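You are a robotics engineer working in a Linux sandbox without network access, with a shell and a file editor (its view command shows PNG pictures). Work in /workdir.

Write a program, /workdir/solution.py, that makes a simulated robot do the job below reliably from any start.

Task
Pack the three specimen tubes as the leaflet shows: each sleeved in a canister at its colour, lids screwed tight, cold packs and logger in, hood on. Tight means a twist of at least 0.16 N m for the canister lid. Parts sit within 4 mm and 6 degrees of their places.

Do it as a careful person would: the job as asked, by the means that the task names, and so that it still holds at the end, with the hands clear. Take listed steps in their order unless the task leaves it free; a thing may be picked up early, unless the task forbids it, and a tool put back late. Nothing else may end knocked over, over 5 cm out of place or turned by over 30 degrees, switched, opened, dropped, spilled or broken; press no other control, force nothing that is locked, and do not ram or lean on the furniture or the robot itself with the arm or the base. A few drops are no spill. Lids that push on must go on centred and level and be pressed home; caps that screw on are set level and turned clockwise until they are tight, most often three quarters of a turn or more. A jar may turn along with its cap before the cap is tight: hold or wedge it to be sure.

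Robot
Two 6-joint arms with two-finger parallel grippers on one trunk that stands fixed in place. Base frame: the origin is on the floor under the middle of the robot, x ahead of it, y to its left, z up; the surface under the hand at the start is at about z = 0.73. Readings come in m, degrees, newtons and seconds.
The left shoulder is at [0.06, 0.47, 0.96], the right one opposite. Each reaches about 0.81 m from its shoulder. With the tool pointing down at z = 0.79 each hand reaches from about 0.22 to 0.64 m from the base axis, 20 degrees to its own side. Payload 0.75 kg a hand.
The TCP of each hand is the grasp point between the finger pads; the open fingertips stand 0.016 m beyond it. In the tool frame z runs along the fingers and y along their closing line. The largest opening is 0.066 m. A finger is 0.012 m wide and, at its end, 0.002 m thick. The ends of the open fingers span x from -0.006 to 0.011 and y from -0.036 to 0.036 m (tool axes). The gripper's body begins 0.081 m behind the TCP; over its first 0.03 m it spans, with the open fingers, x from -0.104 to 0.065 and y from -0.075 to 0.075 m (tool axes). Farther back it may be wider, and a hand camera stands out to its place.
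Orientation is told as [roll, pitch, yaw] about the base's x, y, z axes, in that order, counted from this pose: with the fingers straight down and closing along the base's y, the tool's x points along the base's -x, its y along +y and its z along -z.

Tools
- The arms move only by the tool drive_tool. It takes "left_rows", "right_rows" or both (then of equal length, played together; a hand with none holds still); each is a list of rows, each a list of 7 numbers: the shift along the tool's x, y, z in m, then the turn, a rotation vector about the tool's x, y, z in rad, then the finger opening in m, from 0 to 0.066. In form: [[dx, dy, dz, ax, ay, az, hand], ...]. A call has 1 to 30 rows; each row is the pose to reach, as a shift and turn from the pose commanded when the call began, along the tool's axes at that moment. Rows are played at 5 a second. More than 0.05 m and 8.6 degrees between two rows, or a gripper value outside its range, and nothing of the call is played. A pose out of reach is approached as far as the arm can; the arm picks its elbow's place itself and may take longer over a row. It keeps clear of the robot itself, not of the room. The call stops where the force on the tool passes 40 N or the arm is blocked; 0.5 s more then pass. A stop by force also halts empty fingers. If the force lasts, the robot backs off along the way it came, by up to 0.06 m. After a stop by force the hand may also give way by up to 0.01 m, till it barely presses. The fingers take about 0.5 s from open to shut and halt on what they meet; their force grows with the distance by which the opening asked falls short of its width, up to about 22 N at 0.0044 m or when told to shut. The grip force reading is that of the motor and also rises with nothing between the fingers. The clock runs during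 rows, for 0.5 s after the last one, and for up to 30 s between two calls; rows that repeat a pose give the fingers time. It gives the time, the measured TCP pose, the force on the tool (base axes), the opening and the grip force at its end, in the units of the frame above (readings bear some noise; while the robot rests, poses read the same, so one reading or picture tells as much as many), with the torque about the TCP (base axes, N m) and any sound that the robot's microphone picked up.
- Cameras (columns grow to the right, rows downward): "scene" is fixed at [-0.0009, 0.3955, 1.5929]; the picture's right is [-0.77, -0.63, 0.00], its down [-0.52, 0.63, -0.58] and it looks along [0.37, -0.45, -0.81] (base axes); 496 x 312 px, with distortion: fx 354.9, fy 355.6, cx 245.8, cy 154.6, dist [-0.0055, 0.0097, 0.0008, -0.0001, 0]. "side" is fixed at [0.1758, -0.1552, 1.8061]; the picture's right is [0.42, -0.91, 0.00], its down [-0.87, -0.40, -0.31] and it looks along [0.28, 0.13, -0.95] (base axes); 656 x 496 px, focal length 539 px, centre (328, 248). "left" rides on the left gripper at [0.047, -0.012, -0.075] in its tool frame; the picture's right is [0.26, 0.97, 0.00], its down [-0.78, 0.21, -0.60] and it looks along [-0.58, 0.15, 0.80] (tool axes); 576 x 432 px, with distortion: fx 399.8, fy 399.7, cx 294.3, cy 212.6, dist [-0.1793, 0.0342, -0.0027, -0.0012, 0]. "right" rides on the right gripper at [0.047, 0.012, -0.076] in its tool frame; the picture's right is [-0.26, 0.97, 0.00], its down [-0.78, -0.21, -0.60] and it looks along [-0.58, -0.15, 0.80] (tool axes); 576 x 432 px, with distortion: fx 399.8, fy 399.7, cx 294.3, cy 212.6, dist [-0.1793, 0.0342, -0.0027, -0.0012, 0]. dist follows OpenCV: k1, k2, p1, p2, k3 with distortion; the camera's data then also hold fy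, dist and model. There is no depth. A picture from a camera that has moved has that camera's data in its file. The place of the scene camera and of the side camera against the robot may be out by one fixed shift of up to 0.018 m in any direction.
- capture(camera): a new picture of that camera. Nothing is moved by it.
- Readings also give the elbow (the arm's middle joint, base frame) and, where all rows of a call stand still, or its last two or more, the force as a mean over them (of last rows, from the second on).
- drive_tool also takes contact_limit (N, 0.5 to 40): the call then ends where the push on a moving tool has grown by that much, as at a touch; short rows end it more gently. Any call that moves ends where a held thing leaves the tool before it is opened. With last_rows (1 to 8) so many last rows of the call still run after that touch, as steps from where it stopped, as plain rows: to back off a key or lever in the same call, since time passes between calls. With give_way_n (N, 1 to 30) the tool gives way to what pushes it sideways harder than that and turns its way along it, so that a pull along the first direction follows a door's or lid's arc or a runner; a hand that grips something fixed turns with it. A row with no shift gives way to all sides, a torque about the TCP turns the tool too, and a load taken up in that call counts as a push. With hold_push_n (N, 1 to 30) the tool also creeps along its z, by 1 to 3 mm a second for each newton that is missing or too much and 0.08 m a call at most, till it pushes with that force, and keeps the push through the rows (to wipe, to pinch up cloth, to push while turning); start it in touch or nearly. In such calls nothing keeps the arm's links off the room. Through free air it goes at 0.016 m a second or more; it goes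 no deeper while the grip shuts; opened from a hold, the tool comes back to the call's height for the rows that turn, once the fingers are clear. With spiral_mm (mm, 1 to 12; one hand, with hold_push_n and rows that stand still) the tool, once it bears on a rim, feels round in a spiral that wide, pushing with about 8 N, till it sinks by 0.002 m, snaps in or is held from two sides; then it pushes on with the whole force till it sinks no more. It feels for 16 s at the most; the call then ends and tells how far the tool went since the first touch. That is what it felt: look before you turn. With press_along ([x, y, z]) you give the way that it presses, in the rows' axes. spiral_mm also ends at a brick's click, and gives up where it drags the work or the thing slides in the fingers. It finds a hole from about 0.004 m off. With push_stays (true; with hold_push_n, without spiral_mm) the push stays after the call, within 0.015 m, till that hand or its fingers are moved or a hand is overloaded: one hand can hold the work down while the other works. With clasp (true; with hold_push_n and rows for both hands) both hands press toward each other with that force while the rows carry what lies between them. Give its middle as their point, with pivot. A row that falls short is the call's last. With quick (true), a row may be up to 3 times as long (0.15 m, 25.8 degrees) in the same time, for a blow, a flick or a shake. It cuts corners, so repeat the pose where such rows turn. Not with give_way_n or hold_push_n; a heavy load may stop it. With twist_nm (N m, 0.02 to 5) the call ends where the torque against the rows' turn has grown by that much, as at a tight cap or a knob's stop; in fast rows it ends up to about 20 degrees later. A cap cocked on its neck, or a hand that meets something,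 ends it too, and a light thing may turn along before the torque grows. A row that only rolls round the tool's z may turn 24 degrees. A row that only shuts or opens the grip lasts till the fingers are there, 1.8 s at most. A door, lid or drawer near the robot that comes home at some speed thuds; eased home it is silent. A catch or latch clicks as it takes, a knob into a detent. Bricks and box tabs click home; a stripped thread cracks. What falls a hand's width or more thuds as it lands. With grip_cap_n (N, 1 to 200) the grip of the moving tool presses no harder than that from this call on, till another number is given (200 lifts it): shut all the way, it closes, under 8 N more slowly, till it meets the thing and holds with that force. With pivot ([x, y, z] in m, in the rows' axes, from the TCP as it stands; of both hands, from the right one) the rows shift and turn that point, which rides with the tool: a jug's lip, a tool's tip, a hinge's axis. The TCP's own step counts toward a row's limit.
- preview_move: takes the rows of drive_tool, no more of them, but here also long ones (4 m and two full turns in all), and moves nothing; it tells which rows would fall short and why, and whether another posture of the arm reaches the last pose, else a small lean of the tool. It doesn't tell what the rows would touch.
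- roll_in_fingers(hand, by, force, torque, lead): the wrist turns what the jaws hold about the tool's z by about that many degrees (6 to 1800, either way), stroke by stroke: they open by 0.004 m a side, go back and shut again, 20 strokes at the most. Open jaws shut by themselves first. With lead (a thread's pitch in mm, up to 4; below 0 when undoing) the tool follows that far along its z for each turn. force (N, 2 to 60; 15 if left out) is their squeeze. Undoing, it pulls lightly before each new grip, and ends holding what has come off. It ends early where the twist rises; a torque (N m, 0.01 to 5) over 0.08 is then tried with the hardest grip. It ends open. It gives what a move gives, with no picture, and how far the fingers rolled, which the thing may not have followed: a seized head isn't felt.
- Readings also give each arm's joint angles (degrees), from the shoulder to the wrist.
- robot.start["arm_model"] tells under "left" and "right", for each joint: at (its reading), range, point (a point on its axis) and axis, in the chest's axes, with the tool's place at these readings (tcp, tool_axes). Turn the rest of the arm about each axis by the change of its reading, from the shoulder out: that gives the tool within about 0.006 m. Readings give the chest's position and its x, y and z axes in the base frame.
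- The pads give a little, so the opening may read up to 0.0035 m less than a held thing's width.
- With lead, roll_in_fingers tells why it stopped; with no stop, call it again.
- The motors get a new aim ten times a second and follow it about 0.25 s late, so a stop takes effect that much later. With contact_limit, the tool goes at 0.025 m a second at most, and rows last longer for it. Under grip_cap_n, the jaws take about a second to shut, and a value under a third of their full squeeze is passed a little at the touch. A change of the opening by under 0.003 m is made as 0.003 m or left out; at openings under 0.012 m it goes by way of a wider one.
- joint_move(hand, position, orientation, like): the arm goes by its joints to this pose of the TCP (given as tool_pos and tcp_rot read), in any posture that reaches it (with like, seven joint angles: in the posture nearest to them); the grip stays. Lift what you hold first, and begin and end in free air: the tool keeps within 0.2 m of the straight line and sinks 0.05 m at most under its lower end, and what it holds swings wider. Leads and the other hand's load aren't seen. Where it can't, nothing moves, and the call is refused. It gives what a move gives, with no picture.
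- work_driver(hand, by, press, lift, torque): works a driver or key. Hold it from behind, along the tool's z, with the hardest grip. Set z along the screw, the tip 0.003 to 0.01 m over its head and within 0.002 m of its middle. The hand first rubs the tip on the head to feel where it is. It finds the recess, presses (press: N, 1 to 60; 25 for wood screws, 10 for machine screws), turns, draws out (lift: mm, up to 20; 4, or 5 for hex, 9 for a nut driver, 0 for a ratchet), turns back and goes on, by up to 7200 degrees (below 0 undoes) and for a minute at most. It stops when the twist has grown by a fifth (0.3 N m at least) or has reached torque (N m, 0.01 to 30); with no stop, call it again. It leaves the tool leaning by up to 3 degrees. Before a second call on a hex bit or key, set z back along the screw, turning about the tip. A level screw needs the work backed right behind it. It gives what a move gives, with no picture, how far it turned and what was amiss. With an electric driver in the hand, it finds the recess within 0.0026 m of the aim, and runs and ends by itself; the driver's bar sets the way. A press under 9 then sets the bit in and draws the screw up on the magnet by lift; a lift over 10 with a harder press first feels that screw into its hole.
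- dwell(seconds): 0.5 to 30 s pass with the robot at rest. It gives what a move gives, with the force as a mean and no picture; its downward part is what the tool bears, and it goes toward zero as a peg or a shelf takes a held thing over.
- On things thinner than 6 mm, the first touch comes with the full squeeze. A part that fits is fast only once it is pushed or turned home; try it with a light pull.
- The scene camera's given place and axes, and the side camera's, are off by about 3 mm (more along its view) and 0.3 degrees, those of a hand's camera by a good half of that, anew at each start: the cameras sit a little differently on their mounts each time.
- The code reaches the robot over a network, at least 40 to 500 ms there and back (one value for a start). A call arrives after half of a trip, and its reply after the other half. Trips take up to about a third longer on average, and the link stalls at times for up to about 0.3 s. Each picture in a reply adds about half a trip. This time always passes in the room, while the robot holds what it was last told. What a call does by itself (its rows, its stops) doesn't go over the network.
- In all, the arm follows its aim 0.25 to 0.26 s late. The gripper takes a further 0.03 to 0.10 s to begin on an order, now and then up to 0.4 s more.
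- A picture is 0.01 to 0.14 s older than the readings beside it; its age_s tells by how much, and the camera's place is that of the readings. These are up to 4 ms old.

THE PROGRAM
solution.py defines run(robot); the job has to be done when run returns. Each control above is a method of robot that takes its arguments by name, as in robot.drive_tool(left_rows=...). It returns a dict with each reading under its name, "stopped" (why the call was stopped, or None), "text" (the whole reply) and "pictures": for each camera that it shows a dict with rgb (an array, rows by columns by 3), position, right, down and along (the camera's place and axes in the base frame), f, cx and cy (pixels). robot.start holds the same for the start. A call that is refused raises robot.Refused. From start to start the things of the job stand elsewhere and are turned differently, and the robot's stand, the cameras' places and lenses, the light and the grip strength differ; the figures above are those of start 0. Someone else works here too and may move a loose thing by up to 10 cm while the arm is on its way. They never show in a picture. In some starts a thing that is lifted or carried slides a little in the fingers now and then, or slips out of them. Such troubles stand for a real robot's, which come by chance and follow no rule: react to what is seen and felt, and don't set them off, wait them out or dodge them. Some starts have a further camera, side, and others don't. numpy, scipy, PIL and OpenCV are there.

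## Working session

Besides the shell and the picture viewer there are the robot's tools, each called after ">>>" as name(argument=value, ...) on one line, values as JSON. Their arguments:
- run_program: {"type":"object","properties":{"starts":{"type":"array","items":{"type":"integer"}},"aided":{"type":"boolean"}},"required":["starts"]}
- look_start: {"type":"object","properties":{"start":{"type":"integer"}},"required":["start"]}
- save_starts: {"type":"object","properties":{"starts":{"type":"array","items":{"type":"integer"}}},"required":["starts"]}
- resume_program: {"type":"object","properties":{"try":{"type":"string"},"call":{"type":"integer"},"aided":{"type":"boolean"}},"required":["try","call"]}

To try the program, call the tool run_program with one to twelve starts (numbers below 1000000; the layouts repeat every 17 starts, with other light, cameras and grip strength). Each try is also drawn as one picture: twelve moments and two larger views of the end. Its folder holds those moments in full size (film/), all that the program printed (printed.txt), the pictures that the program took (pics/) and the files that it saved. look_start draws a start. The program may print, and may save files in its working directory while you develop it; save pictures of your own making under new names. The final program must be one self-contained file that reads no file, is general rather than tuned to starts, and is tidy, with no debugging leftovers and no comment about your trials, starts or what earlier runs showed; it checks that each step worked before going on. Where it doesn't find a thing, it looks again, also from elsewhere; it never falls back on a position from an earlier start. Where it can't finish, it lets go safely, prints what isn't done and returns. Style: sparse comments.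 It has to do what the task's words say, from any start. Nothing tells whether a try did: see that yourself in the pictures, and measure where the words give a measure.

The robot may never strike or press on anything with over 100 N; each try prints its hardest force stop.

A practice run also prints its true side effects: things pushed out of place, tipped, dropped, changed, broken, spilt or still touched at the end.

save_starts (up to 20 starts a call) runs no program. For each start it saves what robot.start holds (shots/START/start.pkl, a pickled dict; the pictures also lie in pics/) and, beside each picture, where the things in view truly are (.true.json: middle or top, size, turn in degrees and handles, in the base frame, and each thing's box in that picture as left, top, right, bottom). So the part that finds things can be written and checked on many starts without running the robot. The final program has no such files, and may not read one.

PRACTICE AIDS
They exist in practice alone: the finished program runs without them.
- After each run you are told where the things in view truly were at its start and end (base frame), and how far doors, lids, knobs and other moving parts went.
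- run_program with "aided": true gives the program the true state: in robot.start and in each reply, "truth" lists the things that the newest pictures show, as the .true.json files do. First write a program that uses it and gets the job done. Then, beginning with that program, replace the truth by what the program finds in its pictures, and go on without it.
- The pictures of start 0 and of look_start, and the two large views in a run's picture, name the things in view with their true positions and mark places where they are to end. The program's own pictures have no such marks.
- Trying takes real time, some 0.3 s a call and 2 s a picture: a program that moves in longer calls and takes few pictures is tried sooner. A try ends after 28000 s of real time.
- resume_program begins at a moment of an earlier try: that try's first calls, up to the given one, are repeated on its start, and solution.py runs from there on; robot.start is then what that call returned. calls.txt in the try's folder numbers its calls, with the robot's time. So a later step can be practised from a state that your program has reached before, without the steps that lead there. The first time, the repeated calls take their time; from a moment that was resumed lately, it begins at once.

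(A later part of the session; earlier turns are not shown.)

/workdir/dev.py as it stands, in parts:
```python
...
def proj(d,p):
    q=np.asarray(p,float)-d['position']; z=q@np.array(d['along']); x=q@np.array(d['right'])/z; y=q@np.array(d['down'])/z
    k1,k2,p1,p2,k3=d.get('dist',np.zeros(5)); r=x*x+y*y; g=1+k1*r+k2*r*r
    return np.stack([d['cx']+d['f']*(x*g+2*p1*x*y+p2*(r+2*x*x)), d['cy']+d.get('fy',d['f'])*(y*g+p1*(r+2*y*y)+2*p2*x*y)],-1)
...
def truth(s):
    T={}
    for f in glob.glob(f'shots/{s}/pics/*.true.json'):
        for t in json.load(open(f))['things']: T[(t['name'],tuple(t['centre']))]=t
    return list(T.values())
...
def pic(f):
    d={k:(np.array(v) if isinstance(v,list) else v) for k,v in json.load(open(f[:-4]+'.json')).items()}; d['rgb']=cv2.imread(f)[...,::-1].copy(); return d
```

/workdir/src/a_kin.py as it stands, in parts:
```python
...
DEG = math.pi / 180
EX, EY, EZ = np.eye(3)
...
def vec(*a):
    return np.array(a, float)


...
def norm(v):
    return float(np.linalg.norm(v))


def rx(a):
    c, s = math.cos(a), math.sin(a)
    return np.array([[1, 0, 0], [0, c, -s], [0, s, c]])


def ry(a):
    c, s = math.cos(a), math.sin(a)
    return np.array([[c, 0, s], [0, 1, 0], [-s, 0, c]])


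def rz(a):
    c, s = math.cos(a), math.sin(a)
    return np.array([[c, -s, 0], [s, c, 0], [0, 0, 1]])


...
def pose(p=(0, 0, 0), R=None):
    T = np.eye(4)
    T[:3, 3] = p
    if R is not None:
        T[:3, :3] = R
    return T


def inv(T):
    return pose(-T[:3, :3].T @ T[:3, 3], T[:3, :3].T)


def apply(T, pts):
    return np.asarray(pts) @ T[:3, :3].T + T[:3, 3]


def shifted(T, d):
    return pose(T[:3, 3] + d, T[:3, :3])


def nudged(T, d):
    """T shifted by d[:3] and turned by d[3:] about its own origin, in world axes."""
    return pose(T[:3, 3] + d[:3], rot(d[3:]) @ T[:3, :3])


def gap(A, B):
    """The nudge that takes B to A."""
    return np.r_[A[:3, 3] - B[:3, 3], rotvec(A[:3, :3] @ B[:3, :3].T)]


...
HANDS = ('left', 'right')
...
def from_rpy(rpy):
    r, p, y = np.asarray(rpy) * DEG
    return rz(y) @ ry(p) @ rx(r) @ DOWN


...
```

View /workdir/v/a.png

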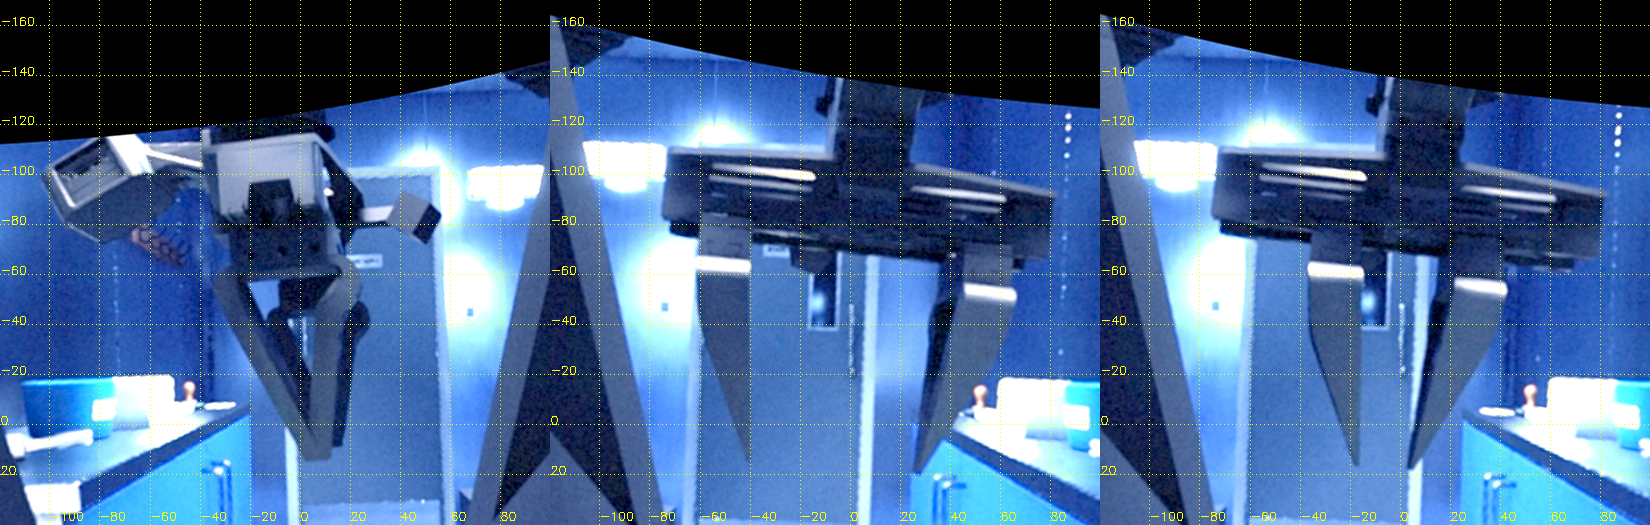

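```bash
cd /workdir
cat > src/b_shape.py <<'E'


# ---------------------------------------------------------------- shapes, built from convex solids (sizes in mm)

def rect(lx, ly, x=0.0, y=0.0, cut=0.0):
    a, b = lx / 2, ly / 2
    ring = [(a, -b), (a, b), (-a, b), (-a, -b)]
    if cut:
        ring = [(a, cut - b), (a, b - cut), (a - cut, b), (cut - a, b),
                (-a, b - cut), (-a, cut - b), (cut - a, -b), (a - cut, -b)]
    return np.array(ring) + (x, y)


def circle(d, x=0.0, y=0.0):
    t = np.arange(32) * math.pi / 16
    return np.c_[np.cos(t), np.sin(t)] * d / 2 * 1.003 + (x, y)


class Solid:
    """A convex frustum from the outline low at z0 to the outline high at z1."""

    def __init__(self, low, z0, z1, top, wall=None, high=None, edges='blw'):
        high = low if high is None else high
        n = len(low)
        self.low = np.c_[low, np.full(n, z0)] / 1000
        self.high = np.c_[high, np.full(n, z1)] / 1000
        self.round, self.edges = n > 16, edges
        side = np.cross(np.roll(self.low, -1, 0) - self.low, self.high - self.low)
        side /= np.linalg.norm(side, axis=1)[:, None]
        self.normals = np.vstack([side, EZ, -EZ])
        self.offsets = np.r_[np.sum(side * self.low, 1), z1 / 1000, -z0 / 1000]
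        self.top = vec(*top)
        self.wall = self.top * 0.55 if wall is None else vec(*wall)
        self.corners = np.vstack([self.low, self.high])

    def span(self, eye, dirs):
        """Where rays enter and leave, and through which faces."""
        slope = dirs @ self.normals.T
        slope[np.abs(slope) < 1e-9] = 1e-9
        t = (self.offsets - self.normals @ eye) / slope
        enter, leave = np.where(slope < 0, t, -9.0), np.where(slope > 0, t, 9.0)
        i, j, k = enter.argmax(1), leave.argmin(1), np.arange(len(t))
        return enter[k, i], leave[k, j], i, j

    def depth(self, pts):
        """How far points lie inside (negative outside)."""
        return (self.offsets - pts @ self.normals.T).min(-1)

    def lines(self, eye):
        """Edges as pairs of end points; b, l and w in edges stand for bottom, lid and wall."""
        out = [np.stack([ring, np.roll(ring, -1, 0)], 1)
               for ring, key in ((self.low, 'b'), (self.high, 'l')) if key in self.edges]
        if 'w' in self.edges and not self.round:
            out.append(np.stack([self.low, self.high], 1))
        elif 'w' in self.edges:
            a, b = self.low.mean(0), self.high.mean(0)
            ra, rb = norm(self.low[0] - a) / 1.003, norm(self.high[0] - b) / 1.003
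            d = eye - a
            c = (ra + (rb - ra) * d[2] / (b[2] - a[2])) / max(math.hypot(d[0], d[1]), 1e-9)
            if abs(c) < 1:
                for sign in (1, -1):
                    e = rz(math.atan2(d[1], d[0]) + sign * math.acos(c))[:, 0]
                    out.append(np.array([[a + ra * e, b + rb * e]]))
        return out


class Shape:
    """Solids less holes."""

    def __init__(self, solids, holes=()):
        self.solids, self.holes = list(solids), list(holes)
        self.corners = np.vstack([s.corners for s in self.solids])
        self.lo, self.hi = self.corners.min(0), self.corners.max(0)
        self.middle = (self.lo + self.hi) / 2
        self.radius = np.linalg.norm(self.corners - self.middle, axis=1).max()

    def trace(self, T, eye, dirs):
        """Distance (inf for a miss) and colour of what unit rays meet."""
        far, colour = np.full(len(dirs), np.inf), np.zeros((len(dirs), 3))
        eye, dirs = (eye - T[:3, 3]) @ T[:3, :3], dirs @ T[:3, :3]
        safe = np.where(np.abs(dirs) < 1e-9, 1e-9, dirs)
        a, b = (self.lo - eye) / safe, (self.hi - eye) / safe
        rays = np.flatnonzero(np.maximum(a, b).min(1) > np.maximum(np.minimum(a, b).max(1), 0))
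        if not len(rays):
            return far, colour
        parts, n = self.solids + self.holes, len(self.solids)
        enter, leave, first, last = map(np.array, zip(*(s.span(eye, dirs[rays]) for s in parts)))
        t = np.vstack([enter[:n], leave[n:]])
        good = (enter < leave) & (t > 0.004)
        if self.holes:
            inside = (enter[None] < t[:, None] + 1e-6) & (t[:, None] + 1e-6 < leave[None])
            good &= inside[:, :n].any(1) & ~inside[:, n:].any(1)
        t = np.where(good, t, np.inf)
        best = t.argmin(0)
        far[rays] = t.min(0)
        for k in np.unique(best):
            m, s = best == k, parts[k]
            up = (s.normals[first[k, m]] if k < n else -s.normals[last[k, m]]) @ T[2, :3]
            colour[rays[m]] = s.wall + np.clip(up, -0.3, 1)[:, None] * (s.top - s.wall)
        return far, colour

    def lines(self, T, eye):
        eye = (eye - T[:3, 3]) @ T[:3, :3]
        found = [g for s in self.solids + self.holes for g in s.lines(eye)]
        return apply(T, np.vstack(found)) if found else np.zeros((0, 2, 3))


class Body:
    def __init__(self, shape, T, key=None, blind=False):
        self.shape, self.T, self.key, self.blind = shape, T, key, blind


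def trace(bodies, eye, dirs):
    """Distance, colour and index of the nearest body along each ray (-1 for none)."""
    far, colour, who = np.full(len(dirs), np.inf), np.zeros((len(dirs), 3)), np.full(len(dirs), -1)
    for k, body in enumerate(bodies):
        to = apply(body.T, body.shape.middle) - eye
        rays = np.flatnonzero(to @ to - np.maximum(dirs @ to, 0) ** 2 < body.shape.radius ** 2)
        if len(rays):
            t, c = body.shape.trace(body.T, eye, dirs[rays])
            m = t < far[rays]
            far[rays[m]], colour[rays[m]], who[rays[m]] = t[m], c[m], k
    return far, colour, who


# ---------------------------------------------------------------- pictures

TONE_AXES = np.array([[1 / 3, 1 / 3, 1 / 3], [1.0, -1.0, 0.0], [0.5, 0.5, -1.0]])


def tone(rgb):
    """Log brightness and two log colour ratios."""
    return np.log(np.maximum(rgb, 0) + 20.0) @ TONE_AXES.T


class Picture:
    def __init__(self, data):
        self.rgb = np.asarray(data['rgb'], np.float32)
        self.h, self.w = self.rgb.shape[:2]
        self.f = vec(data['f'], data.get('fy', data['f']))
        self.c = vec(data['cx'], data['cy'])
        self.dist = np.asarray(data.get('dist', np.zeros(5)), float)
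        u, _, vt = np.linalg.svd(np.array([data['right'], data['down'], data['along']], float).T)
        self.read = pose(data['position'], u @ vt)
        self.T = self.read.copy()

    def bend(self, xy):
        k1, k2, p1, p2, k3 = self.dist
        x, y = xy[..., 0], xy[..., 1]
        r = x * x + y * y
        g = 1 + r * (k1 + r * (k2 + r * k3))
        return np.stack([x * g + 2 * p1 * x * y + p2 * (r + 2 * x * x),
                         y * g + p1 * (r + 2 * y * y) + 2 * p2 * x * y], -1)

    def project(self, pts, T=None):
        """Pixels of points; far outside the picture for what lies beside or behind the camera."""
        T = self.T if T is None else T
        p = (pts - T[:3, 3]) @ T[:3, :3]
        xy = p[..., :2] / np.maximum(p[..., 2:], 1e-4)
        wild = (np.abs(xy).max(-1) > 1.25) | (p[..., 2] < 0.01)
        return np.where(wild[..., None], -999.0, self.bend(np.clip(xy, -2, 2)) * self.f + self.c)

    def rays(self, uv):
        want = (np.asarray(uv, float) - self.c) / self.f
        xy = want.copy()
        for _ in range(10):
            xy += want - self.bend(xy)
        d = np.c_[xy, np.ones(len(xy))]
        return d / np.linalg.norm(d, axis=1)[:, None] @ self.T[:3, :3].T

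    def within(self, uv, margin=2):
        u, v = uv[..., 0], uv[..., 1]
        return (u > margin) & (u < self.w - 1 - margin) & (v > margin) & (v < self.h - 1 - margin)

    def sample(self, uv, image=None):
        """Colours at pixels given as rows by columns by 2."""
        uv = uv.astype(np.float32)
        return cv2.remap(self.rgb if image is None else image, uv[..., 0], uv[..., 1],
                         cv2.INTER_LINEAR, borderMode=cv2.BORDER_REPLICATE)

    def render(self, bodies, step=4):
        u, v = np.meshgrid(np.arange(step // 2, self.w, step), np.arange(step // 2, self.h, step))
        far, colour, who = trace(bodies, self.T[:3, 3], self.rays(np.c_[u.ravel(), v.ravel()]))
        return far.reshape(u.shape), colour.reshape(u.shape + (3,)), who.reshape(u.shape)


class Outline:
    """Points on the model's edges that should show in a picture, with the colour step expected across each."""

    def __init__(self, pic, bodies, only=None, pitch=5.0):
        eye = pic.T[:3, 3]
        pts, along, owner = [np.zeros((0, 3))], [np.zeros((0, 3))], [np.zeros(0, int)]
        for k, body in enumerate(bodies):
            if body.blind or (only is not None and body.key not in only):
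                continue
            ends = body.shape.lines(body.T, eye)
            d = ends[:, 1] - ends[:, 0]
            mid = ends.mean(1) - eye
            reach = np.maximum(np.linalg.norm(mid, axis=1), 0.05)
            seen = np.linalg.norm(np.cross(d, mid), axis=1) / reach ** 2 * pic.f[0]
            total = np.r_[0, np.cumsum(seen / pitch)]
            at = np.arange(0.5, total[-1])
            i = np.searchsorted(total, at) - 1
            pts.append(ends[i, 0] + d[i] * ((at - total[i]) / (total[i + 1] - total[i]))[:, None])
            along.append(d[i] / np.linalg.norm(d[i], axis=1)[:, None])
            owner.append(np.full(len(i), k))
        self.pts, along, self.owner = map(np.concatenate, (pts, along, owner))
        self.uv = pic.project(self.pts)
        t = pic.project(self.pts + 1e-4 * along) - self.uv
        self.normal = np.c_[-t[:, 1], t[:, 0]] / np.maximum(np.linalg.norm(t, axis=1), 1e-12)[:, None]
        self.keep(pic.within(self.uv, 4))
        n = len(self.pts)
        rays = pic.rays(np.vstack([self.uv + s * self.normal for s in (-0.7, 0.7, -2.0, 2.0)]))
        far, colour, who = trace(bodies, eye, rays)
        far, who, shade = far.reshape(4, n), who.reshape(4, n), tone(colour).reshape(4, n, 3)
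        reach = np.linalg.norm(self.pts - eye, axis=1)
        slack = 0.0015 + 3 * reach / pic.f[0]
        blind = np.array([b.blind for b in bodies] + [True])
        self.step = shade[1] - shade[0]
        self.sides = shade[2:].transpose(1, 0, 2)
        own = (who[:2] == self.owner) & (np.abs(far[:2] - reach) < slack)
        clean = np.linalg.norm(shade[3] - shade[2] - self.step, axis=1) < 0.8 * np.linalg.norm(self.step, axis=1)
        self.keep(own.any(0) & (far[:2] > reach - slack).all(0) & ~blind[who].any(0) & clean
                  & (np.linalg.norm(self.step, axis=1) > 0.16))

    def keep(self, mask):
        for name, value in vars(self).items():
            setattr(self, name, value[mask])

    def search(self, pic, reach):
        """For each point the offsets (px) of edges across it and how well each matches."""
        offsets = np.arange(-reach - 2, reach + 2.1, 0.5)
        line = self.uv[:, None] + offsets[None, :, None] * self.normal[:, None]
        tangent = self.normal[:, None, ::-1] * (1, -1)
        rgb = sum(pic.sample(line + s * tangent) for s in (-1.5, 0, 1.5)) / 3
        shade = tone(rgb)
        step = shade[:, 8:] - shade[:, :-8]
        size = np.linalg.norm(step, axis=2)
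        want = np.linalg.norm(self.step, axis=1)[:, None]
        agree = np.einsum('nkc,nc->nk', step, self.step) / (size * want + 1e-9)
        match = np.clip(size / (0.1 + 0.3 * want), 0, 1) ** 2 * np.clip(0.4 + 0.6 * agree, 0.03, 1) ** 2
        root = np.sqrt(rgb + 4)
        slope = np.linalg.norm(root[:, 5:-1] - root[:, 1:-5], axis=2)
        a, b, c = slope[:, :-2], slope[:, 1:-1], slope[:, 2:]
        match = np.where((b >= a) & (b > c) & pic.within(line[:, 4:-4]), match, 0)
        where = offsets[4:-4] + 0.25 * np.clip((c - a) / (2 * b - a - c + 1e-9), -1, 1)
        best = np.argsort(-match, axis=1)[:, :6]
        self.found, self.match = np.take_along_axis(where, best, 1), np.take_along_axis(match, best, 1)

    def pull(self, at, spread):
        """Offset from at to the edge that each point most likely belongs to, and the trust in it."""
        miss = self.found - at[:, None]
        like = self.match * np.exp(-0.5 * (miss / np.reshape(spread, (-1, 1))) ** 2)
        total = like.sum(1) + 1e-12
        return (like * miss).sum(1) / total, like.max(1) / (total + 0.15)

    def rates(self, pic, centre):
        """Pixels along the normal for a nudge of the points about centre."""
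        g = np.stack([np.sum((pic.project(self.pts + 1e-5 * e) - pic.project(self.pts)) * self.normal, 1) / 1e-5
                      for e in np.eye(3)], 1)
        g = np.clip(g, -2e4, 2e4)
        return np.c_[g, np.cross(self.pts - centre, g)]
E
cat > geo0.py <<'E'
G=dict(top=45.,ledge=35.,floor=15.,ch=2.,pocket=49.,pitch=79.,sx=57.5,sy=64.5,sl=86.,sw=21.,gl=28.,gw=18.,gx=57.5,lx=35.5,ll=34.,lw=12.,ux=154.,uy=225.,ox=186.,oy=260.,
 mx0=-201.,mx1=132.,my0=-428.,my1=427.,tx=100.,ty=290.,tl=210.,tw=36.,th=38.,px=-130.,py=-285.,pl=216.,pw=92.,ph=24.,kx=-160.,ky=-60.,kl=46.,kw=36.,kh=24.,ex=-255.,ey=500.,sfloor=15.)
WHITE=(235,228,222); DARK=(40,45,62)
def fixtures(g):
    class o: pass
    o.__dict__=g; g=type('g',(),g)
    holes=[]
    for x,y,a,b,f in [(0,k*g.pitch,g.pocket,g.pocket,g.floor) for k in(1,0,-1)]+[(i*g.sx,j*g.sy,g.sw,g.sl,g.sfloor) for i in(1,-1) for j in(1,-1)]+[(-g.gx,0,g.gw,g.gl,g.sfloor)]:
        holes+=[Solid(rect(a,b,x,y),f,g.top-g.ch+0.01,(125,122,125),(35,38,48),edges='lb'),Solid(rect(a,b,x,y),g.top-g.ch,g.top+0.01,WHITE,(130,128,130),high=rect(a+2*g.ch,b+2*g.ch,x,y),edges='')]
    tray=Shape([Solid(rect(g.ox,g.oy),8,g.ledge,WHITE,(55,65,75),edges='lw'),Solid(rect(g.ux,g.uy),g.ledge-1,g.top-g.ch,WHITE,(60,62,70),edges='l'),Solid(rect(g.ux,g.uy),g.top-g.ch,g.top,WHITE,(130,128,130),high=rect(g.ux-2*g.ch,g.uy-2*g.ch),edges='')]+[Solid(rect(g.lw,g.ll,-g.lx,k*g.pitch),g.top-1,g.top+0.1,c,c,edges='l') for k,c in((1,(245,35,40)),(0,(250,220,60)),(-1,(25,210,70)))],holes)
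    mat=Shape([Solid(rect(g.mx1-g.mx0,g.my1-g.my0,(g.mx0+g.mx1)/2,(g.my0+g.my1)/2),0,8,(110,150,130),(120,120,125),edges='l')])
    table=Shape([Solid(rect(700,1500,g.ex+350,g.ey-750),-30,0,(190,182,182),edges='')])
    racks=[Shape([Solid(rect(w,l,x,y),8,h,DARK,(18,20,28))]) for x,y,l,w,h in((g.tx,g.ty,g.tl,g.tw,g.th),(g.px,g.py,g.pl,g.pw,g.ph),(g.kx,g.ky,g.kl,g.kw,g.kh))]
    return [tray,mat,table]+racks
SH={'can':Shape([Solid(rect(46,46,cut=3),-33,21,(225,215,200),(120,125,115)),Solid(circle(44),20,33,(225,215,200),(150,150,140),edges='lw')],[Solid(circle(39),-30,34,(100,100,100),(55,57,62),edges='l')]),
 'sleeve':Shape([Solid(circle(36),-38,38,(165,168,185),(65,75,90))],[Solid(circle(20),-39,39,(15,15,22),(15,15,22),edges='lb')]),
 'lid':Shape([Solid(circle(52),-25,25,(250,120,50),(160,55,15))]),
 'pack':Shape([Solid(rect(83,18),-33,33,(50,140,245),(8,50,130))]),
 'logger':Shape([Solid(rect(26,16),-34,34,(45,47,60),(14,15,22))]),
 'hood':Shape([Solid(rect(260,186),-63,41,(245,240,235),(65,75,85)),Solid(rect(82,22),40,63,(35,85,240),(5,20,110))])}
for n,c in(('red',(235,30,40)),('yellow',(250,220,50)),('green',(20,170,60))):
    SH[n]=Shape([Solid(circle(16),-44,27,(170,170,175),(150,152,160),edges='w'),Solid(circle(18),26,44,c,np.array(c)*0.6)])
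def kind(n):
    for k in('red','yellow','green','lid','sleeve','pack','logger','hood'):
        if k in n.split(): return k
    return 'can'
def fingers(w):
    out=[]
    for s in(1,-1):
        def R(x0,x1,y0,y1): return rect(x1-x0,y1-y0,(x0+x1)/2,s*(w*500+(y0+y1)/2))
        out.append(Solid(R(-38,29,0,42),-62,19,(8,8,10),high=R(-8,13,-2,6)))
    return Shape(out)
MOUNT={h:None for h in HANDS}
def draw(pic,o,name=None,s=2):
    im=cv2.resize(pic.rgb[...,::-1].astype('u1'),None,fx=s,fy=s,interpolation=cv2.INTER_CUBIC)
    for u in pic.project(o.pts): cv2.circle(im,tuple(np.round(((u+0.5)*s-0.5)*8).astype(int).tolist()),6,(255,0,255),-1,cv2.LINE_AA,3)
    if name: cv2.imwrite(name,im)
    return im
E
cat > cal1.py <<'E'
exec(open('src/a_kin.py').read()); exec(open('src/b_shape.py').read()); exec(open('geo0.py').read())
import dev,pickle,time,sys
np.set_printoptions(precision=2,suppress=True,linewidth=170)
def load(s):
    o,L=pickle.load(open(f'runs/003_start{s}/log.pkl','rb')); out=[]
    for i,l in enumerate(L):
        if l[0]=='capture' and l[1]['camera'] in HANDS and len(out)<40:
            h=l[1]['camera']; r=L[i-1][2]; p=Picture(l[2]['pictures'][h]); p.hand=h; p.tool=pose(r[h+'_tool_pos'],from_rpy(r[h+'_tcp_rot'])); p.s=s
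            p.force=r[h+'_mean force']; p.cmd=L[i-2][1]; out.append(p)
    for h in HANDS:
        Ms=[inv(p.tool)@p.read for p in out if p.hand==h]; M=nudged(Ms[0],np.median([gap(m,Ms[0]) for m in Ms],0))
        for p in out:
            if p.hand==h: p.mount=M; p.tool=p.read@inv(M)
    return pose(vec(0.46,-0.07,0.73)+o),out
def scene(p,M,fx):
    B=[Body(s,M,'fix') for s in fx]
    for t in dev.truth(p.s):
        if t['tilt']==0: B.append(Body(SH[kind(t['name'])],pose(t['centre'],rz(t['yaw']*DEG)),kind(t['name'])))
    return B+[Body(fingers(0.066),p.T@inv(p.mount),blind=True)]
def coarse(p,B,R=56):
    o=Outline(p,B,pitch=8); sh=tone(cv2.GaussianBlur(p.rgb,(0,0),2)).astype('f4'); gx=cv2.Sobel(sh,-1,1,0)/2; gy=cv2.Sobel(sh,-1,0,1)/2
    best=[]
    sh_=np.stack(np.meshgrid(np.arange(-R,R+1,3),np.arange(-R,R+1,3)),-1).reshape(-1,2)
    e=o.step/np.linalg.norm(o.step,axis=1)[:,None]
    for roll in np.arange(-6,6.1,1.5):
        T=p.T@pose(R=rz(roll*DEG)); uv=p.project(o.pts,T)[:,None]+sh_[None]
        g=np.einsum('nkc,nc->nk',p.sample(uv,gx),e*o.normal[:,:1])+np.einsum('nkc,nc->nk',p.sample(uv,gy),e*o.normal[:,1:])
        sc=(np.tanh(g*3)*p.within(uv)).sum(0); k=sc.argmax(); best.append((sc[k],roll,sh_[k]))
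    best.sort(key=lambda b:-b[0]); out=[]
    for sc,roll,d in best[:3]: out.append(p.T@pose(R=rz(roll*DEG)@ry(-d[0]/p.f[0])@rx(d[1]/p.f[0])))
    return out
def fit(p,M,fx,sched,prior):
    for reach,sp in sched:
        o=Outline(p,scene(p,M,fx)); o.search(p,reach); J=-o.rates(p,p.T[:3,3]); d=np.zeros(6)
        W=np.diag(1/np.array([0.015]*3+[0.1]*3)**2); g0=gap(p.T,prior)
        for s in np.geomspace(sp,max(sp/2.5,0.8),6):
            r,w=o.pull(J@d,s); w=w/s**2
            d+=np.linalg.solve(J.T@(J*w[:,None])+W*10,J.T@(w*r)-10*W@(g0+d))
        p.T=nudged(p.T,d)
    r,w=o.pull(J@d,1.2)
    return o,w.mean(),np.sqrt((w*r*r).sum()/w.sum())
if __name__=='__main__':
    fx=fixtures(G); res={}
    for s in(0,3,8,16):
        M,P=load(s); ims=[]
        for i,p in enumerate(P):
            t=time.time(); c=[]
            for T in coarse(p,scene(p,M,fx)):
                p.T=T; o,q,rms=fit(p,M,fx,[(20,8),(12,4),(6,2)],p.read); c.append((q,p.T,o,rms))
            q,p.T,o,rms=max(c,key=lambda a:a[0]); res[s,i]=p.T
            if s==0: print(s,i,p.hand,len(o.pts),'%.2f %.2f'%(q,rms),gap(p.T@inv(p.mount),p.tool)*[1e3,1e3,1e3,57.3,57.3,57.3],'%.1f'%(time.time()-t))
            if s==0 and i in(2,17,25,35): ims.append(draw(p,o,s=1.5))
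        if s==0: cv2.imwrite('v/a.png',np.vstack([np.hstack(ims[:2]),np.hstack(ims[2:])]))
    pickle.dump(res,open('cal1.pkl','wb'))
E
time python3 cal1.py
```

```text
Traceback (most recent call last):
  File "/workdir/cal1.py", line 43, in <module>
    fx=fixtures(G); res={}
  File "<string>", line 6, in fixtures
AttributeError: attribute '__dict__' of 'type' objects is not writable

real	0m0.423s
user	0m0.480s
sys	0m0.060s
```

View /workdir/v/a.png

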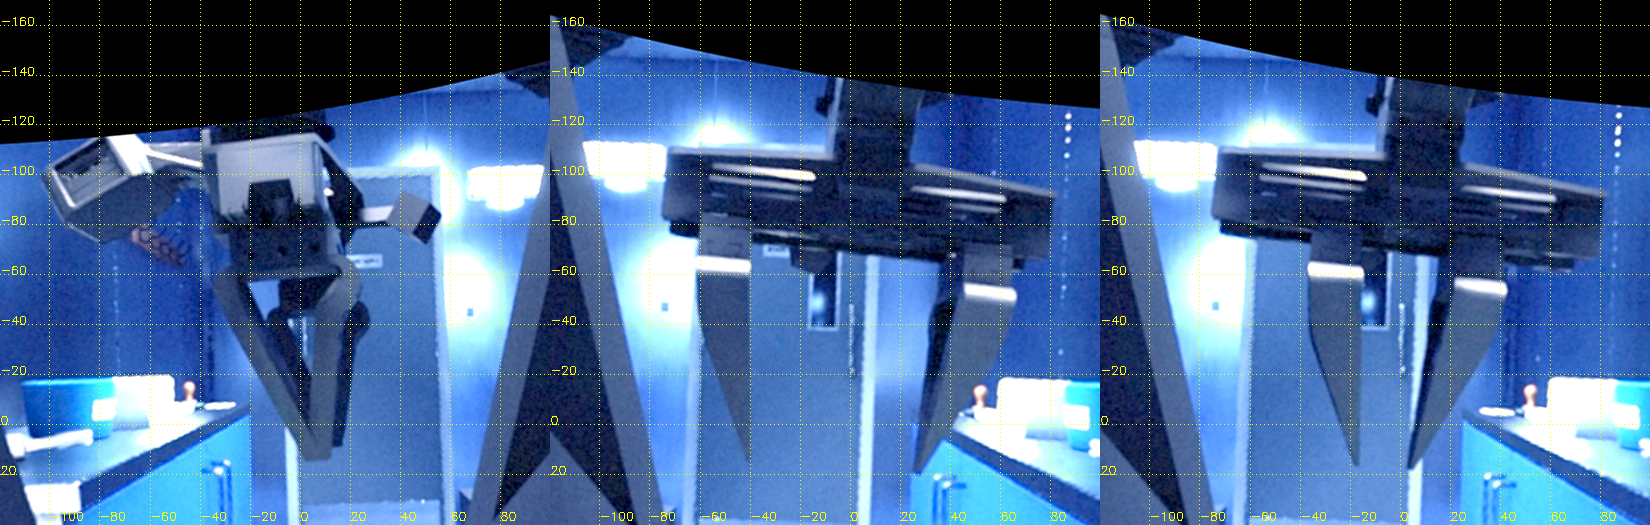

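```bash
cd /workdir; python3 - <<'E'
s=open('geo0.py').read().replace("    class o: pass\n    o.__dict__=g; g=type('g',(),g)","    g=type('g',(),dict(g))"); open('geo0.py','w').write(s)
E
export OMP_NUM_THREADS=1; time python3 cal1.py
```

```text
0 0 left 750 0.70 0.92 [ -3.81   0.72 -11.36  -4.59   1.28   3.27] 0.5
0 1 left 890 0.64 1.13 [-0.24  5.47 -9.54 -6.46  2.22  2.91] 0.5
0 2 left 711 0.63 1.10 [ 1.44  8.38 -7.64 -6.52  3.02  3.47] 0.4
0 3 left 868 0.65 1.01 [-3.01  3.08 -8.83 -5.12  2.06  2.86] 0.5
0 4 left 520 0.51 1.01 [  4.6   -0.77 -19.52  -4.99   2.74   4.72] 0.4
0 5 left 793 0.58 1.07 [ -7.55   2.43 -12.04  -4.15   2.2    2.21] 0.5
0 6 left 598 0.63 0.89 [ 6.58 -1.72 -8.69 -4.25 -0.33  5.45] 0.4
0 7 left 838 0.60 1.08 [ -1.33  -0.31 -13.16  -5.99   0.81   3.59] 0.5
0 8 left 631 0.61 0.99 [ 1.78 -3.33 -8.69 -4.53  0.02  4.88] 0.4
0 9 left 554 0.52 0.89 [  3.59   1.66 -16.69  -4.79   3.02   4.48] 0.4
0 10 left 737 0.67 0.96 [ -3.64   0.53 -13.87  -5.26   1.03   3.09] 0.4
0 11 left 845 0.60 1.09 [  1.24   0.01 -14.15  -5.56   1.9    4.05] 0.5
0 12 left 443 0.42 1.35 [10.4  11.72 -5.51 -5.31  7.09  4.03] 0.4
0 13 left 805 0.66 0.95 [ -3.24   2.45 -11.94  -5.75   1.34   2.76] 0.5
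0 14 left 593 0.47 1.11 [18.6   8.14 -6.63 -5.78  2.81  5.  ] 0.4
0 15 left 449 0.73 0.93 [-3.87  1.22 -1.68 -5.75  2.49  4.45] 0.3
0 16 left 498 0.64 0.98 [-0.57 -0.17  2.65 -5.35  2.63  4.98] 0.3
0 17 left 486 0.70 0.92 [-4.97  1.66 -1.15 -5.67  2.57  4.6 ] 0.3
0 18 left 470 0.69 0.94 [ 1.11 -0.17  1.15 -5.91  2.07  3.87] 0.3
0 19 left 558 0.59 1.06 [-2.43 -1.01 -0.92 -3.73  3.44  5.14] 0.4
0 20 right 883 0.69 0.99 [-0.34 -2.34 -7.55  2.57 -2.36  2.52] 0.5
0 21 right 711 0.63 1.03 [ -6.01   4.08 -12.65   0.77  -4.87   1.21] 0.4
0 22 right 661 0.53 1.13 [ -2.76   0.15 -11.82   2.93  -4.41   1.84] 0.4
0 23 right 822 0.52 1.09 [-2.66  9.85 -3.03  0.64  0.49  2.43] 0.5
0 24 right 622 0.59 1.06 [-8.65 10.48 -8.7   0.41 -0.42  2.49] 0.4
0 25 right 1041 0.64 0.98 [ 0.55 -0.87 -9.23  2.71 -1.81  2.23] 0.6
0 26 right 757 0.57 1.17 [ 12.51   0.08 -13.17   1.88   0.66   1.57] 0.5
0 27 right 898 0.59 1.15 [ -0.55  -4.42 -14.36   2.35  -3.86   2.61] 0.6
0 28 right 881 0.54 1.14 [ 9.96  3.01 -6.61  0.65 -0.1   2.02] 0.6
0 29 right 725 0.61 1.04 [ -1.32  -3.33 -15.89   1.43  -5.41   1.51] 0.5
0 30 right 482 0.43 1.15 [-6.16 10.91 -9.92 -1.51 -0.    2.48] 0.4
0 31 right 779 0.63 0.89 [-5.14  8.16 -9.58  0.64 -3.52  1.66] 0.5
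0 32 right 717 0.53 1.20 [ 10.54  -1.29 -10.74   1.55   0.19   0.58] 0.5
0 33 right 813 0.63 1.07 [-6.5   6.92 -8.61  1.66 -3.15  1.76] 0.5
0 34 right 992 0.66 1.04 [-0.2  -3.77 -9.1   3.06 -2.38  2.5 ] 0.6
0 35 right 831 0.62 1.24 [ 0.11  9.52  0.94 -0.32 -1.01  0.81] 0.5
0 36 right 773 0.60 1.09 [-0.9   3.54  6.   -1.51 -2.36  0.6 ] 0.5
0 37 right 491 0.64 1.08 [-0.13  6.07  7.09  0.32 -0.18  1.83] 0.4
0 38 right 517 0.70 0.91 [ 1.09  2.05  5.56  2.5  -0.67  1.38] 0.4
0 39 right 548 0.70 0.96 [ 0.64  7.82  5.58  0.13 -0.97  1.66] 0.3
real	1m11.972s
user	1m16.411s
sys	0m1.786s
```

View /workdir/v/a.png

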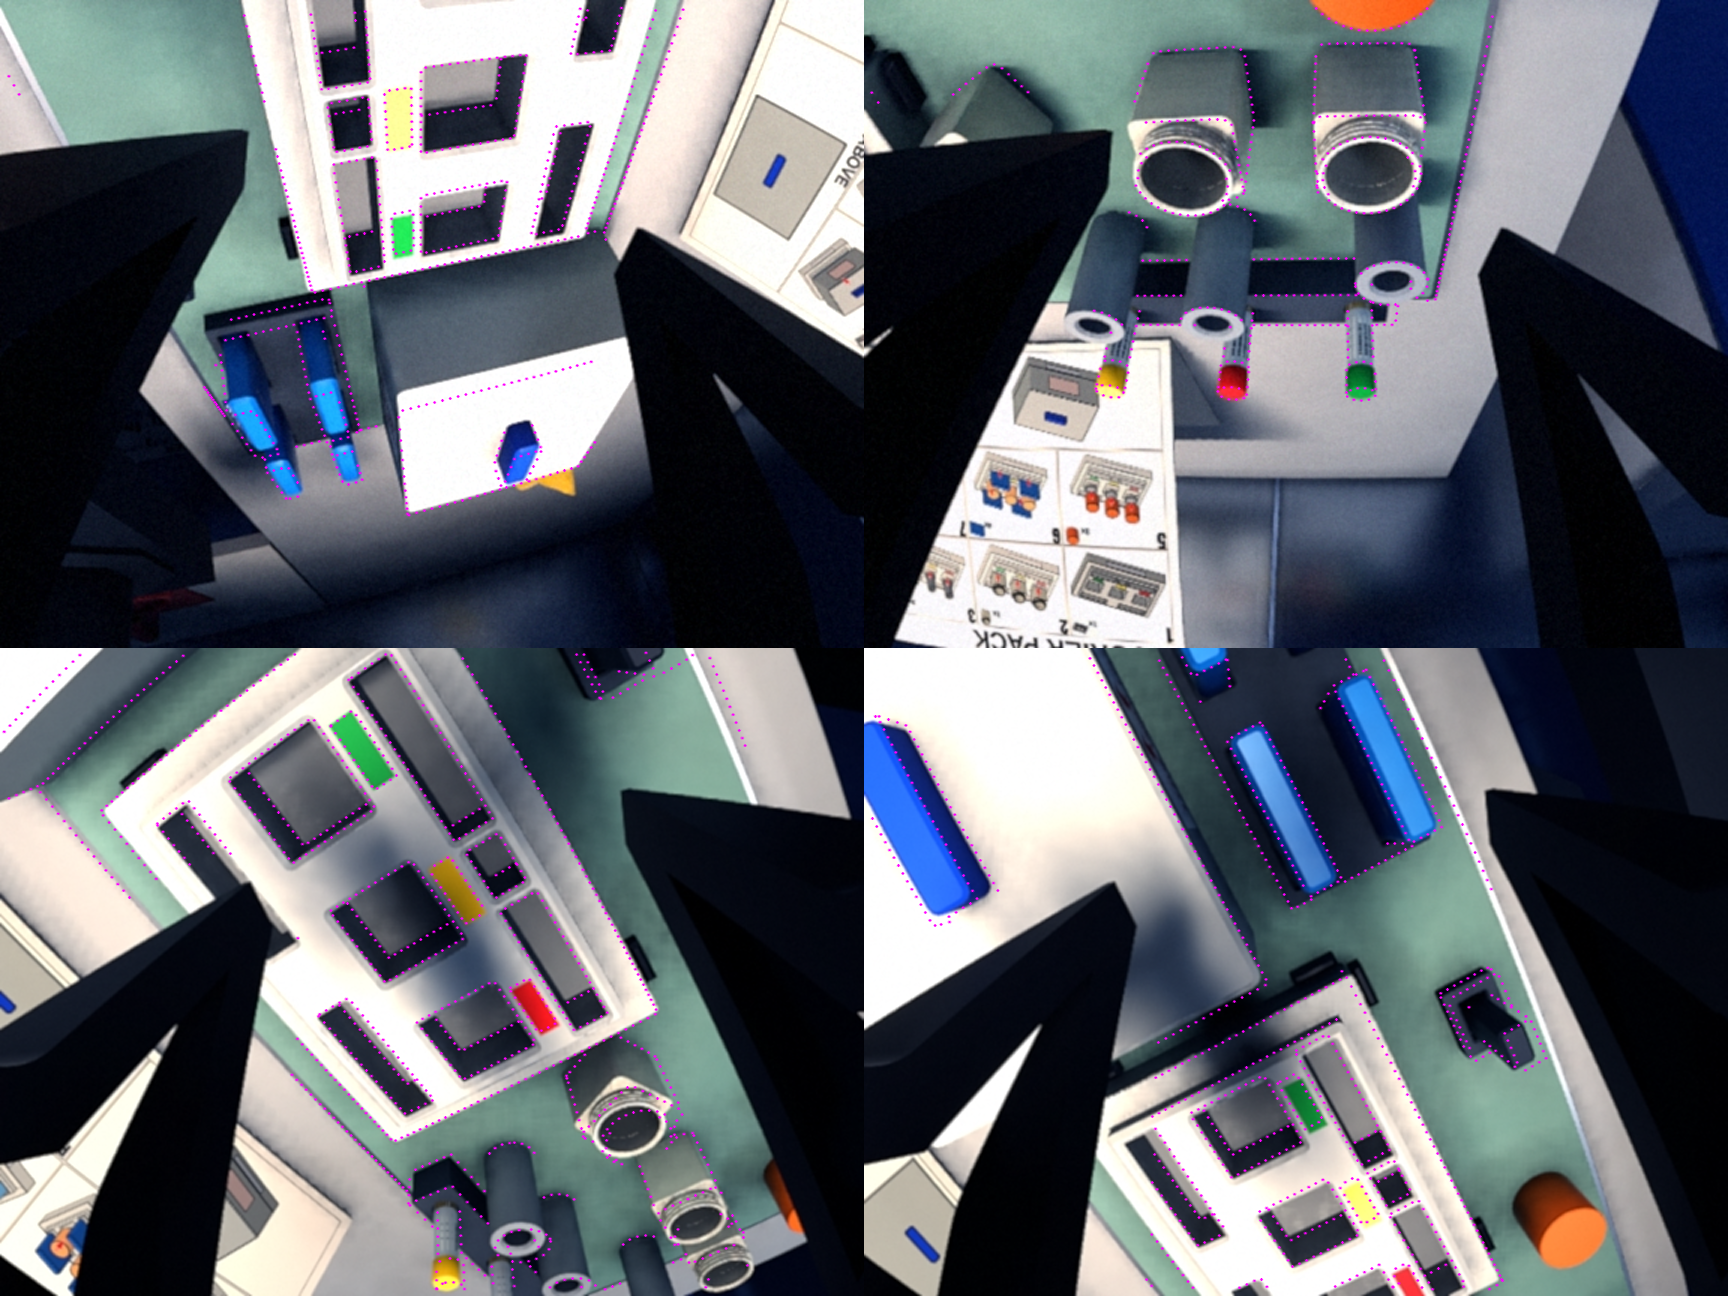

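```bash
cd /workdir; python3 - <<'E'
s=open('geo0.py').read()
a=s.index("SH={'can'"); b=s.index("def kind")
s=s[:a]+'''G.update(cw=46.,csh=21.,cn=44.,cb=39.,ccut=2.5,sd=36.,sh=20.,ld=52.,td=16.,cd=18.,cz=27.,hh=35.,hl=80.,hw=20.,pch=2.,x0=0.,y0=0.,mz=8.,sx2=57.5,ch2=2.,rim=3.)
G.update(top=37.,ledge=27.,floor=12.,sfloor=12.,mx0=-195.,th=36.,ph=18.,kh=20.,tl=200.)
def shapes(g):
    g=type('g',(),dict(g))
    SH={'can':Shape([Solid(rect(g.cw,g.cw,cut=g.ccut),-33,g.csh,(225,215,200),(120,125,115)),Solid(circle(g.cn),g.csh-1,33,(225,215,200),(150,150,140),edges='lw')],[Solid(circle(g.cb),-30,33.1,(100,100,100),(55,57,62),edges='l')]),
     'sleeve':Shape([Solid(circle(g.sd),-38,38,(165,168,185),(65,75,90))],[Solid(circle(g.sh),-38.1,38.1,(15,15,22),(15,15,22),edges='lb')]),
     'lid':Shape([Solid(circle(g.ld),-25,25,(250,120,50),(160,55,15))]),
     'pack':Shape([Solid(rect(83,18,cut=g.pch),-33,33-g.pch,(50,140,245),(8,50,130),edges='lw'),Solid(rect(83,18,cut=g.pch),33-g.pch,33,(50,140,245),(30,120,230),high=rect(83-2*g.pch,18-2*g.pch,cut=g.pch/2),edges='l')]),
     'logger':Shape([Solid(rect(26,16,cut=1.5),-34,34,(45,47,60),(14,15,22))]),
     'hood':Shape([Solid(rect(260,186,cut=2),-63,g.hh,(245,240,235),(65,75,85),edges='lw'),Solid(rect(g.hl,g.hw,cut=2),g.hh-.1,63,(35,85,240),(5,20,110))])}
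    for n,c in(('red',(235,30,40)),('yellow',(250,220,50)),('green',(20,170,60))):
        SH[n]=Shape([Solid(circle(g.td),-44,g.cz+1,(170,170,175),(150,152,160),edges='w'),Solid(circle(g.cd),g.cz,44,c,np.array(c)*0.6)])
    return SH
SH=shapes(G)
'''+s[b:]
s=s.replace("[(i*g.sx,j*g.sy","[(g.sx if i>0 else -g.sx2,j*g.sy").replace("g.ledge-1,g.top-g.ch,","g.ledge-0.1,g.top-g.ch2,").replace("g.top-g.ch,g.top,WHITE,(130,128,130),high=rect(g.ux-2*g.ch,g.uy-2*g.ch)","g.top-g.ch2,g.top,WHITE,(130,128,130),high=rect(g.ux-2*g.ch2,g.uy-2*g.ch2)").replace("(60,62,70),edges='l')","(60,62,70),edges='lb')")
s=s.replace("0,8,(110,150,130),(120,120,125),edges='l')])","0,g.mz,(110,150,130),(110,150,130),edges='l')])").replace("(190,182,182),edges='')","(190,182,182),edges='l')").replace("rect(700,1500,g.ex+350,g.ey-750)","rect(1000,2500,g.ex+500,g.ey-1250)")
open('geo0.py','w').write(s)
E
cat > cal2.py <<'E'
src=open('cal1.py').read(); exec(src[:src.index("if __name__")])
import os,json
res=pickle.load(open('cal1.pkl','rb'))
if os.path.exists('G.json'): G.update(json.load(open('G.json')))
for a in sys.argv[2:]: k,v=a.split('='); G[k]=float(v)
PS=[]
for s in(0,3,8,16):
    M,P=load(s)
    for i,p in enumerate(P): p.T=res[s,i]; p.M=M; p.i=i; p.truth=[t for t in dev.truth(s) if t['tilt']==0]; PS.append(p)
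keys=[k for k in G if k not in('ch','ch2','mz','rim')]
def model(g): return fixtures(g),shapes(g),vec(g['x0'],g['y0'],0)/1000
def scene(p,m):
    fx,sh,d=m
    return [Body(s,shifted(p.M,d) if k==0 else p.M,'fix') for k,s in enumerate(fx)]+[Body(sh[kind(t['name'])],pose(t['centre'],rz(t['yaw']*DEG)),kind(t['name'])) for t in p.truth]+[Body(fingers(0.066),p.T@inv(p.mount),blind=True)]
touch={k:None for k in keys}
for it,(reach,sp) in enumerate(eval(sys.argv[1])):
    m=model(G); ms={k:model({**G,k:G[k]+0.1}) for k in keys}; n=len(keys); data=[]
    for p in PS:
        B=scene(p,m); o=Outline(p,B,pitch=7); o.search(p,reach); Jc=-o.rates(p,p.T[:3,3]); Jg=np.zeros((len(o.pts),n)); eye=p.T[:3,3]
        Bs={k:scene(p,ms[k]) for k in keys} if 0 else None
        for b in np.unique(o.owner):
            sel=o.owner==b; E=B[b].shape.lines(B[b].T,eye); d=E[:,1]-E[:,0]; rel=o.pts[sel][:,None]-E[None,:,0]
            f=np.clip((rel*d).sum(2)/(d*d).sum(1),0,1); li=np.linalg.norm(rel-f[...,None]*d,axis=2).argmin(1); f=f[np.arange(len(li)),li][:,None]
            for j,k in enumerate(keys):
                sh=ms[k][0][b] if b<6 else ms[k][1][B[b].key]; T=shifted(p.M,ms[k][2]) if b==0 else B[b].T
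                tag=(k,b if b<6 else B[b].key)
                if touch.get(tag) is False: continue
                E2=sh.lines(T,eye)
                if E2.shape!=E.shape: continue
                touch[tag]=bool(np.abs(E2-E).max()>1e-9) or touch.get(tag,False)
                D=(E2-E)[li]; Jg[sel,j]=-((D[:,0]*(1-f)+D[:,1]*f)*Jc[sel,:3]).sum(1)/0.1
        data.append([o,Jc,Jg,np.zeros(6)])
    dg=np.zeros(n)
    for s in np.geomspace(sp,max(sp/2.5,0.8),8):
        H=np.eye(n)*0.5; b=-H@dg; back=[]; q=[]
        for p,(o,Jc,Jg,d) in zip(PS,data):
            r,w=o.pull(Jc@d+Jg@dg,s); q.append(w.mean()); w=w/s**2; W=np.diag(1/np.array([0.015]*3+[0.1]*3)**2)*10
            A=np.linalg.inv(Jc.T@(Jc*w[:,None])+W); C=Jc.T@(Jg*w[:,None]); bc=Jc.T@(w*r)-W@(gap(p.T,p.read)+d)
            H+=Jg.T@(Jg*w[:,None])-C.T@A@C; b+=Jg.T@(w*r)-C.T@A@bc; back.append((A,C,bc))
        e=np.linalg.solve(H,b); dg+=e
        for (A,C,bc),D in zip(back,data): D[3]=D[3]+A@(bc-C@e)
    for p,D in zip(PS,data): p.T=nudged(p.T,D[3]); res[p.s,p.i]=p.T
    for k,e in zip(keys,dg): G[k]+=e
    print(it,'%.3f'%np.mean(q),{k:round(e,1) for k,e in zip(keys,dg.tolist()) if abs(e)>0.3})
print({k:round(float(v),1) for k,v in G.items()})
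json.dump(G,open('G.json','w')); pickle.dump(res,open('cal1.pkl','wb'))
m=model(G); ims=[draw(PS[i],Outline(PS[i],scene(PS[i],m)),s=1.5) for i in(2,17,25,35)]
cv2.imwrite('v/a.png',np.vstack([np.hstack(ims[:2]),np.hstack(ims[2:])]))
E
export OMP_NUM_THREADS=1; time python3 cal2.py "[(20,8),(16,6),(14,5),(10,4),(8,3),(6,2),(6,2)]"
```

```text
0 0.733 {'top': 21.4, 'ledge': 16.5, 'floor': 12.2, 'pocket': -1.8, 'pitch': -0.8, 'sx': 0.3, 'sy': -1.4, 'sl': -1.9, 'sw': -1.4, 'gl': -0.7, 'gw': -0.5, 'gx': -0.8, 'lx': -0.5, 'll': -0.8, 'lw': -0.7, 'ux': -1.7, 'uy': 2.4, 'ox': 0.5, 'oy': 0.9, 'mx0': -5.4, 'mx1': 0.4, 'my0': 1.5, 'my1': 1.8, 'tx': 0.6, 'ty': 0.8, 'tl': -1.1, 'tw': -2.4, 'th': 0.6, 'py': -0.6, 'pl': 4.4, 'ph': 3.8, 'kl': 1.6, 'kw': -0.5, 'kh': 2.3, 'ex': -5.6, 'sfloor': 14.7, 'cw': -0.3, 'csh': -1.5, 'cb': -2.3, 'ccut': 0.9, 'sd': -0.8, 'sh': -2.0, 'td': -0.3, 'cd': -1.0, 'cz': 1.9, 'hh': 1.0, 'hl': -2.5, 'hw': -3.3, 'pch': 1.6, 'x0': -5.0, 'sx2': -0.7}
1 0.799 {'top': 1.1, 'ledge': 0.8, 'floor': 0.8, 'sx': -0.4, 'ux': -0.3, 'uy': -0.4, 'ox': -0.5, 'oy': -0.5, 'mx1': 0.9, 'ph': 0.9, 'kh': 0.9, 'ex': -0.4, 'sfloor': -1.6, 'csh': -0.8, 'cn': 0.4, 'cb': 0.4, 'ld': -0.4, 'td': 0.4, 'hh': 0.7, 'pch': -0.4}
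2 0.807 {'hl': 0.5}
3 0.813 {'my1': 0.3, 'hl': 0.4}
4 0.812 {'my0': 0.4, 'hl': 0.6}
5 0.789 {'mx0': 0.3, 'hl': 0.8}
6 0.789 {}
{'top': 59.2, 'ledge': 44.1, 'floor': 25.0, 'ch': 2.0, 'pocket': 47.1, 'pitch': 78.0, 'sx': 57.5, 'sy': 63.0, 'sl': 84.4, 'sw': 19.4, 'gl': 27.4, 'gw': 17.3, 'gx': 56.6, 'lx': 35.0, 'll': 33.4, 'lw': 11.3, 'ux': 152.1, 'uy': 226.6, 'ox': 185.9, 'oy': 260.3, 'mx0': -200.0, 'mx1': 133.6, 'my0': -425.7, 'my1': 429.6, 'tx': 100.6, 'ty': 290.7, 'tl': 198.9, 'tw': 33.5, 'th': 36.7, 'px': -129.9, 'py': -285.4, 'pl': 220.1, 'pw': 92.1, 'ph': 22.8, 'kx': -159.9, 'ky': -60.0, 'kl': 47.4, 'kw': 35.5, 'kh': 23.3, 'ex': -260.7, 'ey': 500.0, 'sfloor': 25.0, 'cw': 46.0, 'csh': 18.6, 'cn': 43.9, 'cb': 37.1, 'ccut': 3.4, 'sd': 35.3, 'sh': 18.0, 'ld': 51.7, 'td': 16.5, 'cd': 17.1, 'cz': 29.0, 'hh': 36.1, 'hl': 80.0, 'hw': 15.9, 'pch': 3.3, 'x0': -5.0, 'y0': 0.1, 'mz': 8.0, 'sx2': 56.7, 'ch2': 2.0, 'rim': 3.0}
real	0m39.657s
user	0m38.413s
sys	0m1.204s
```

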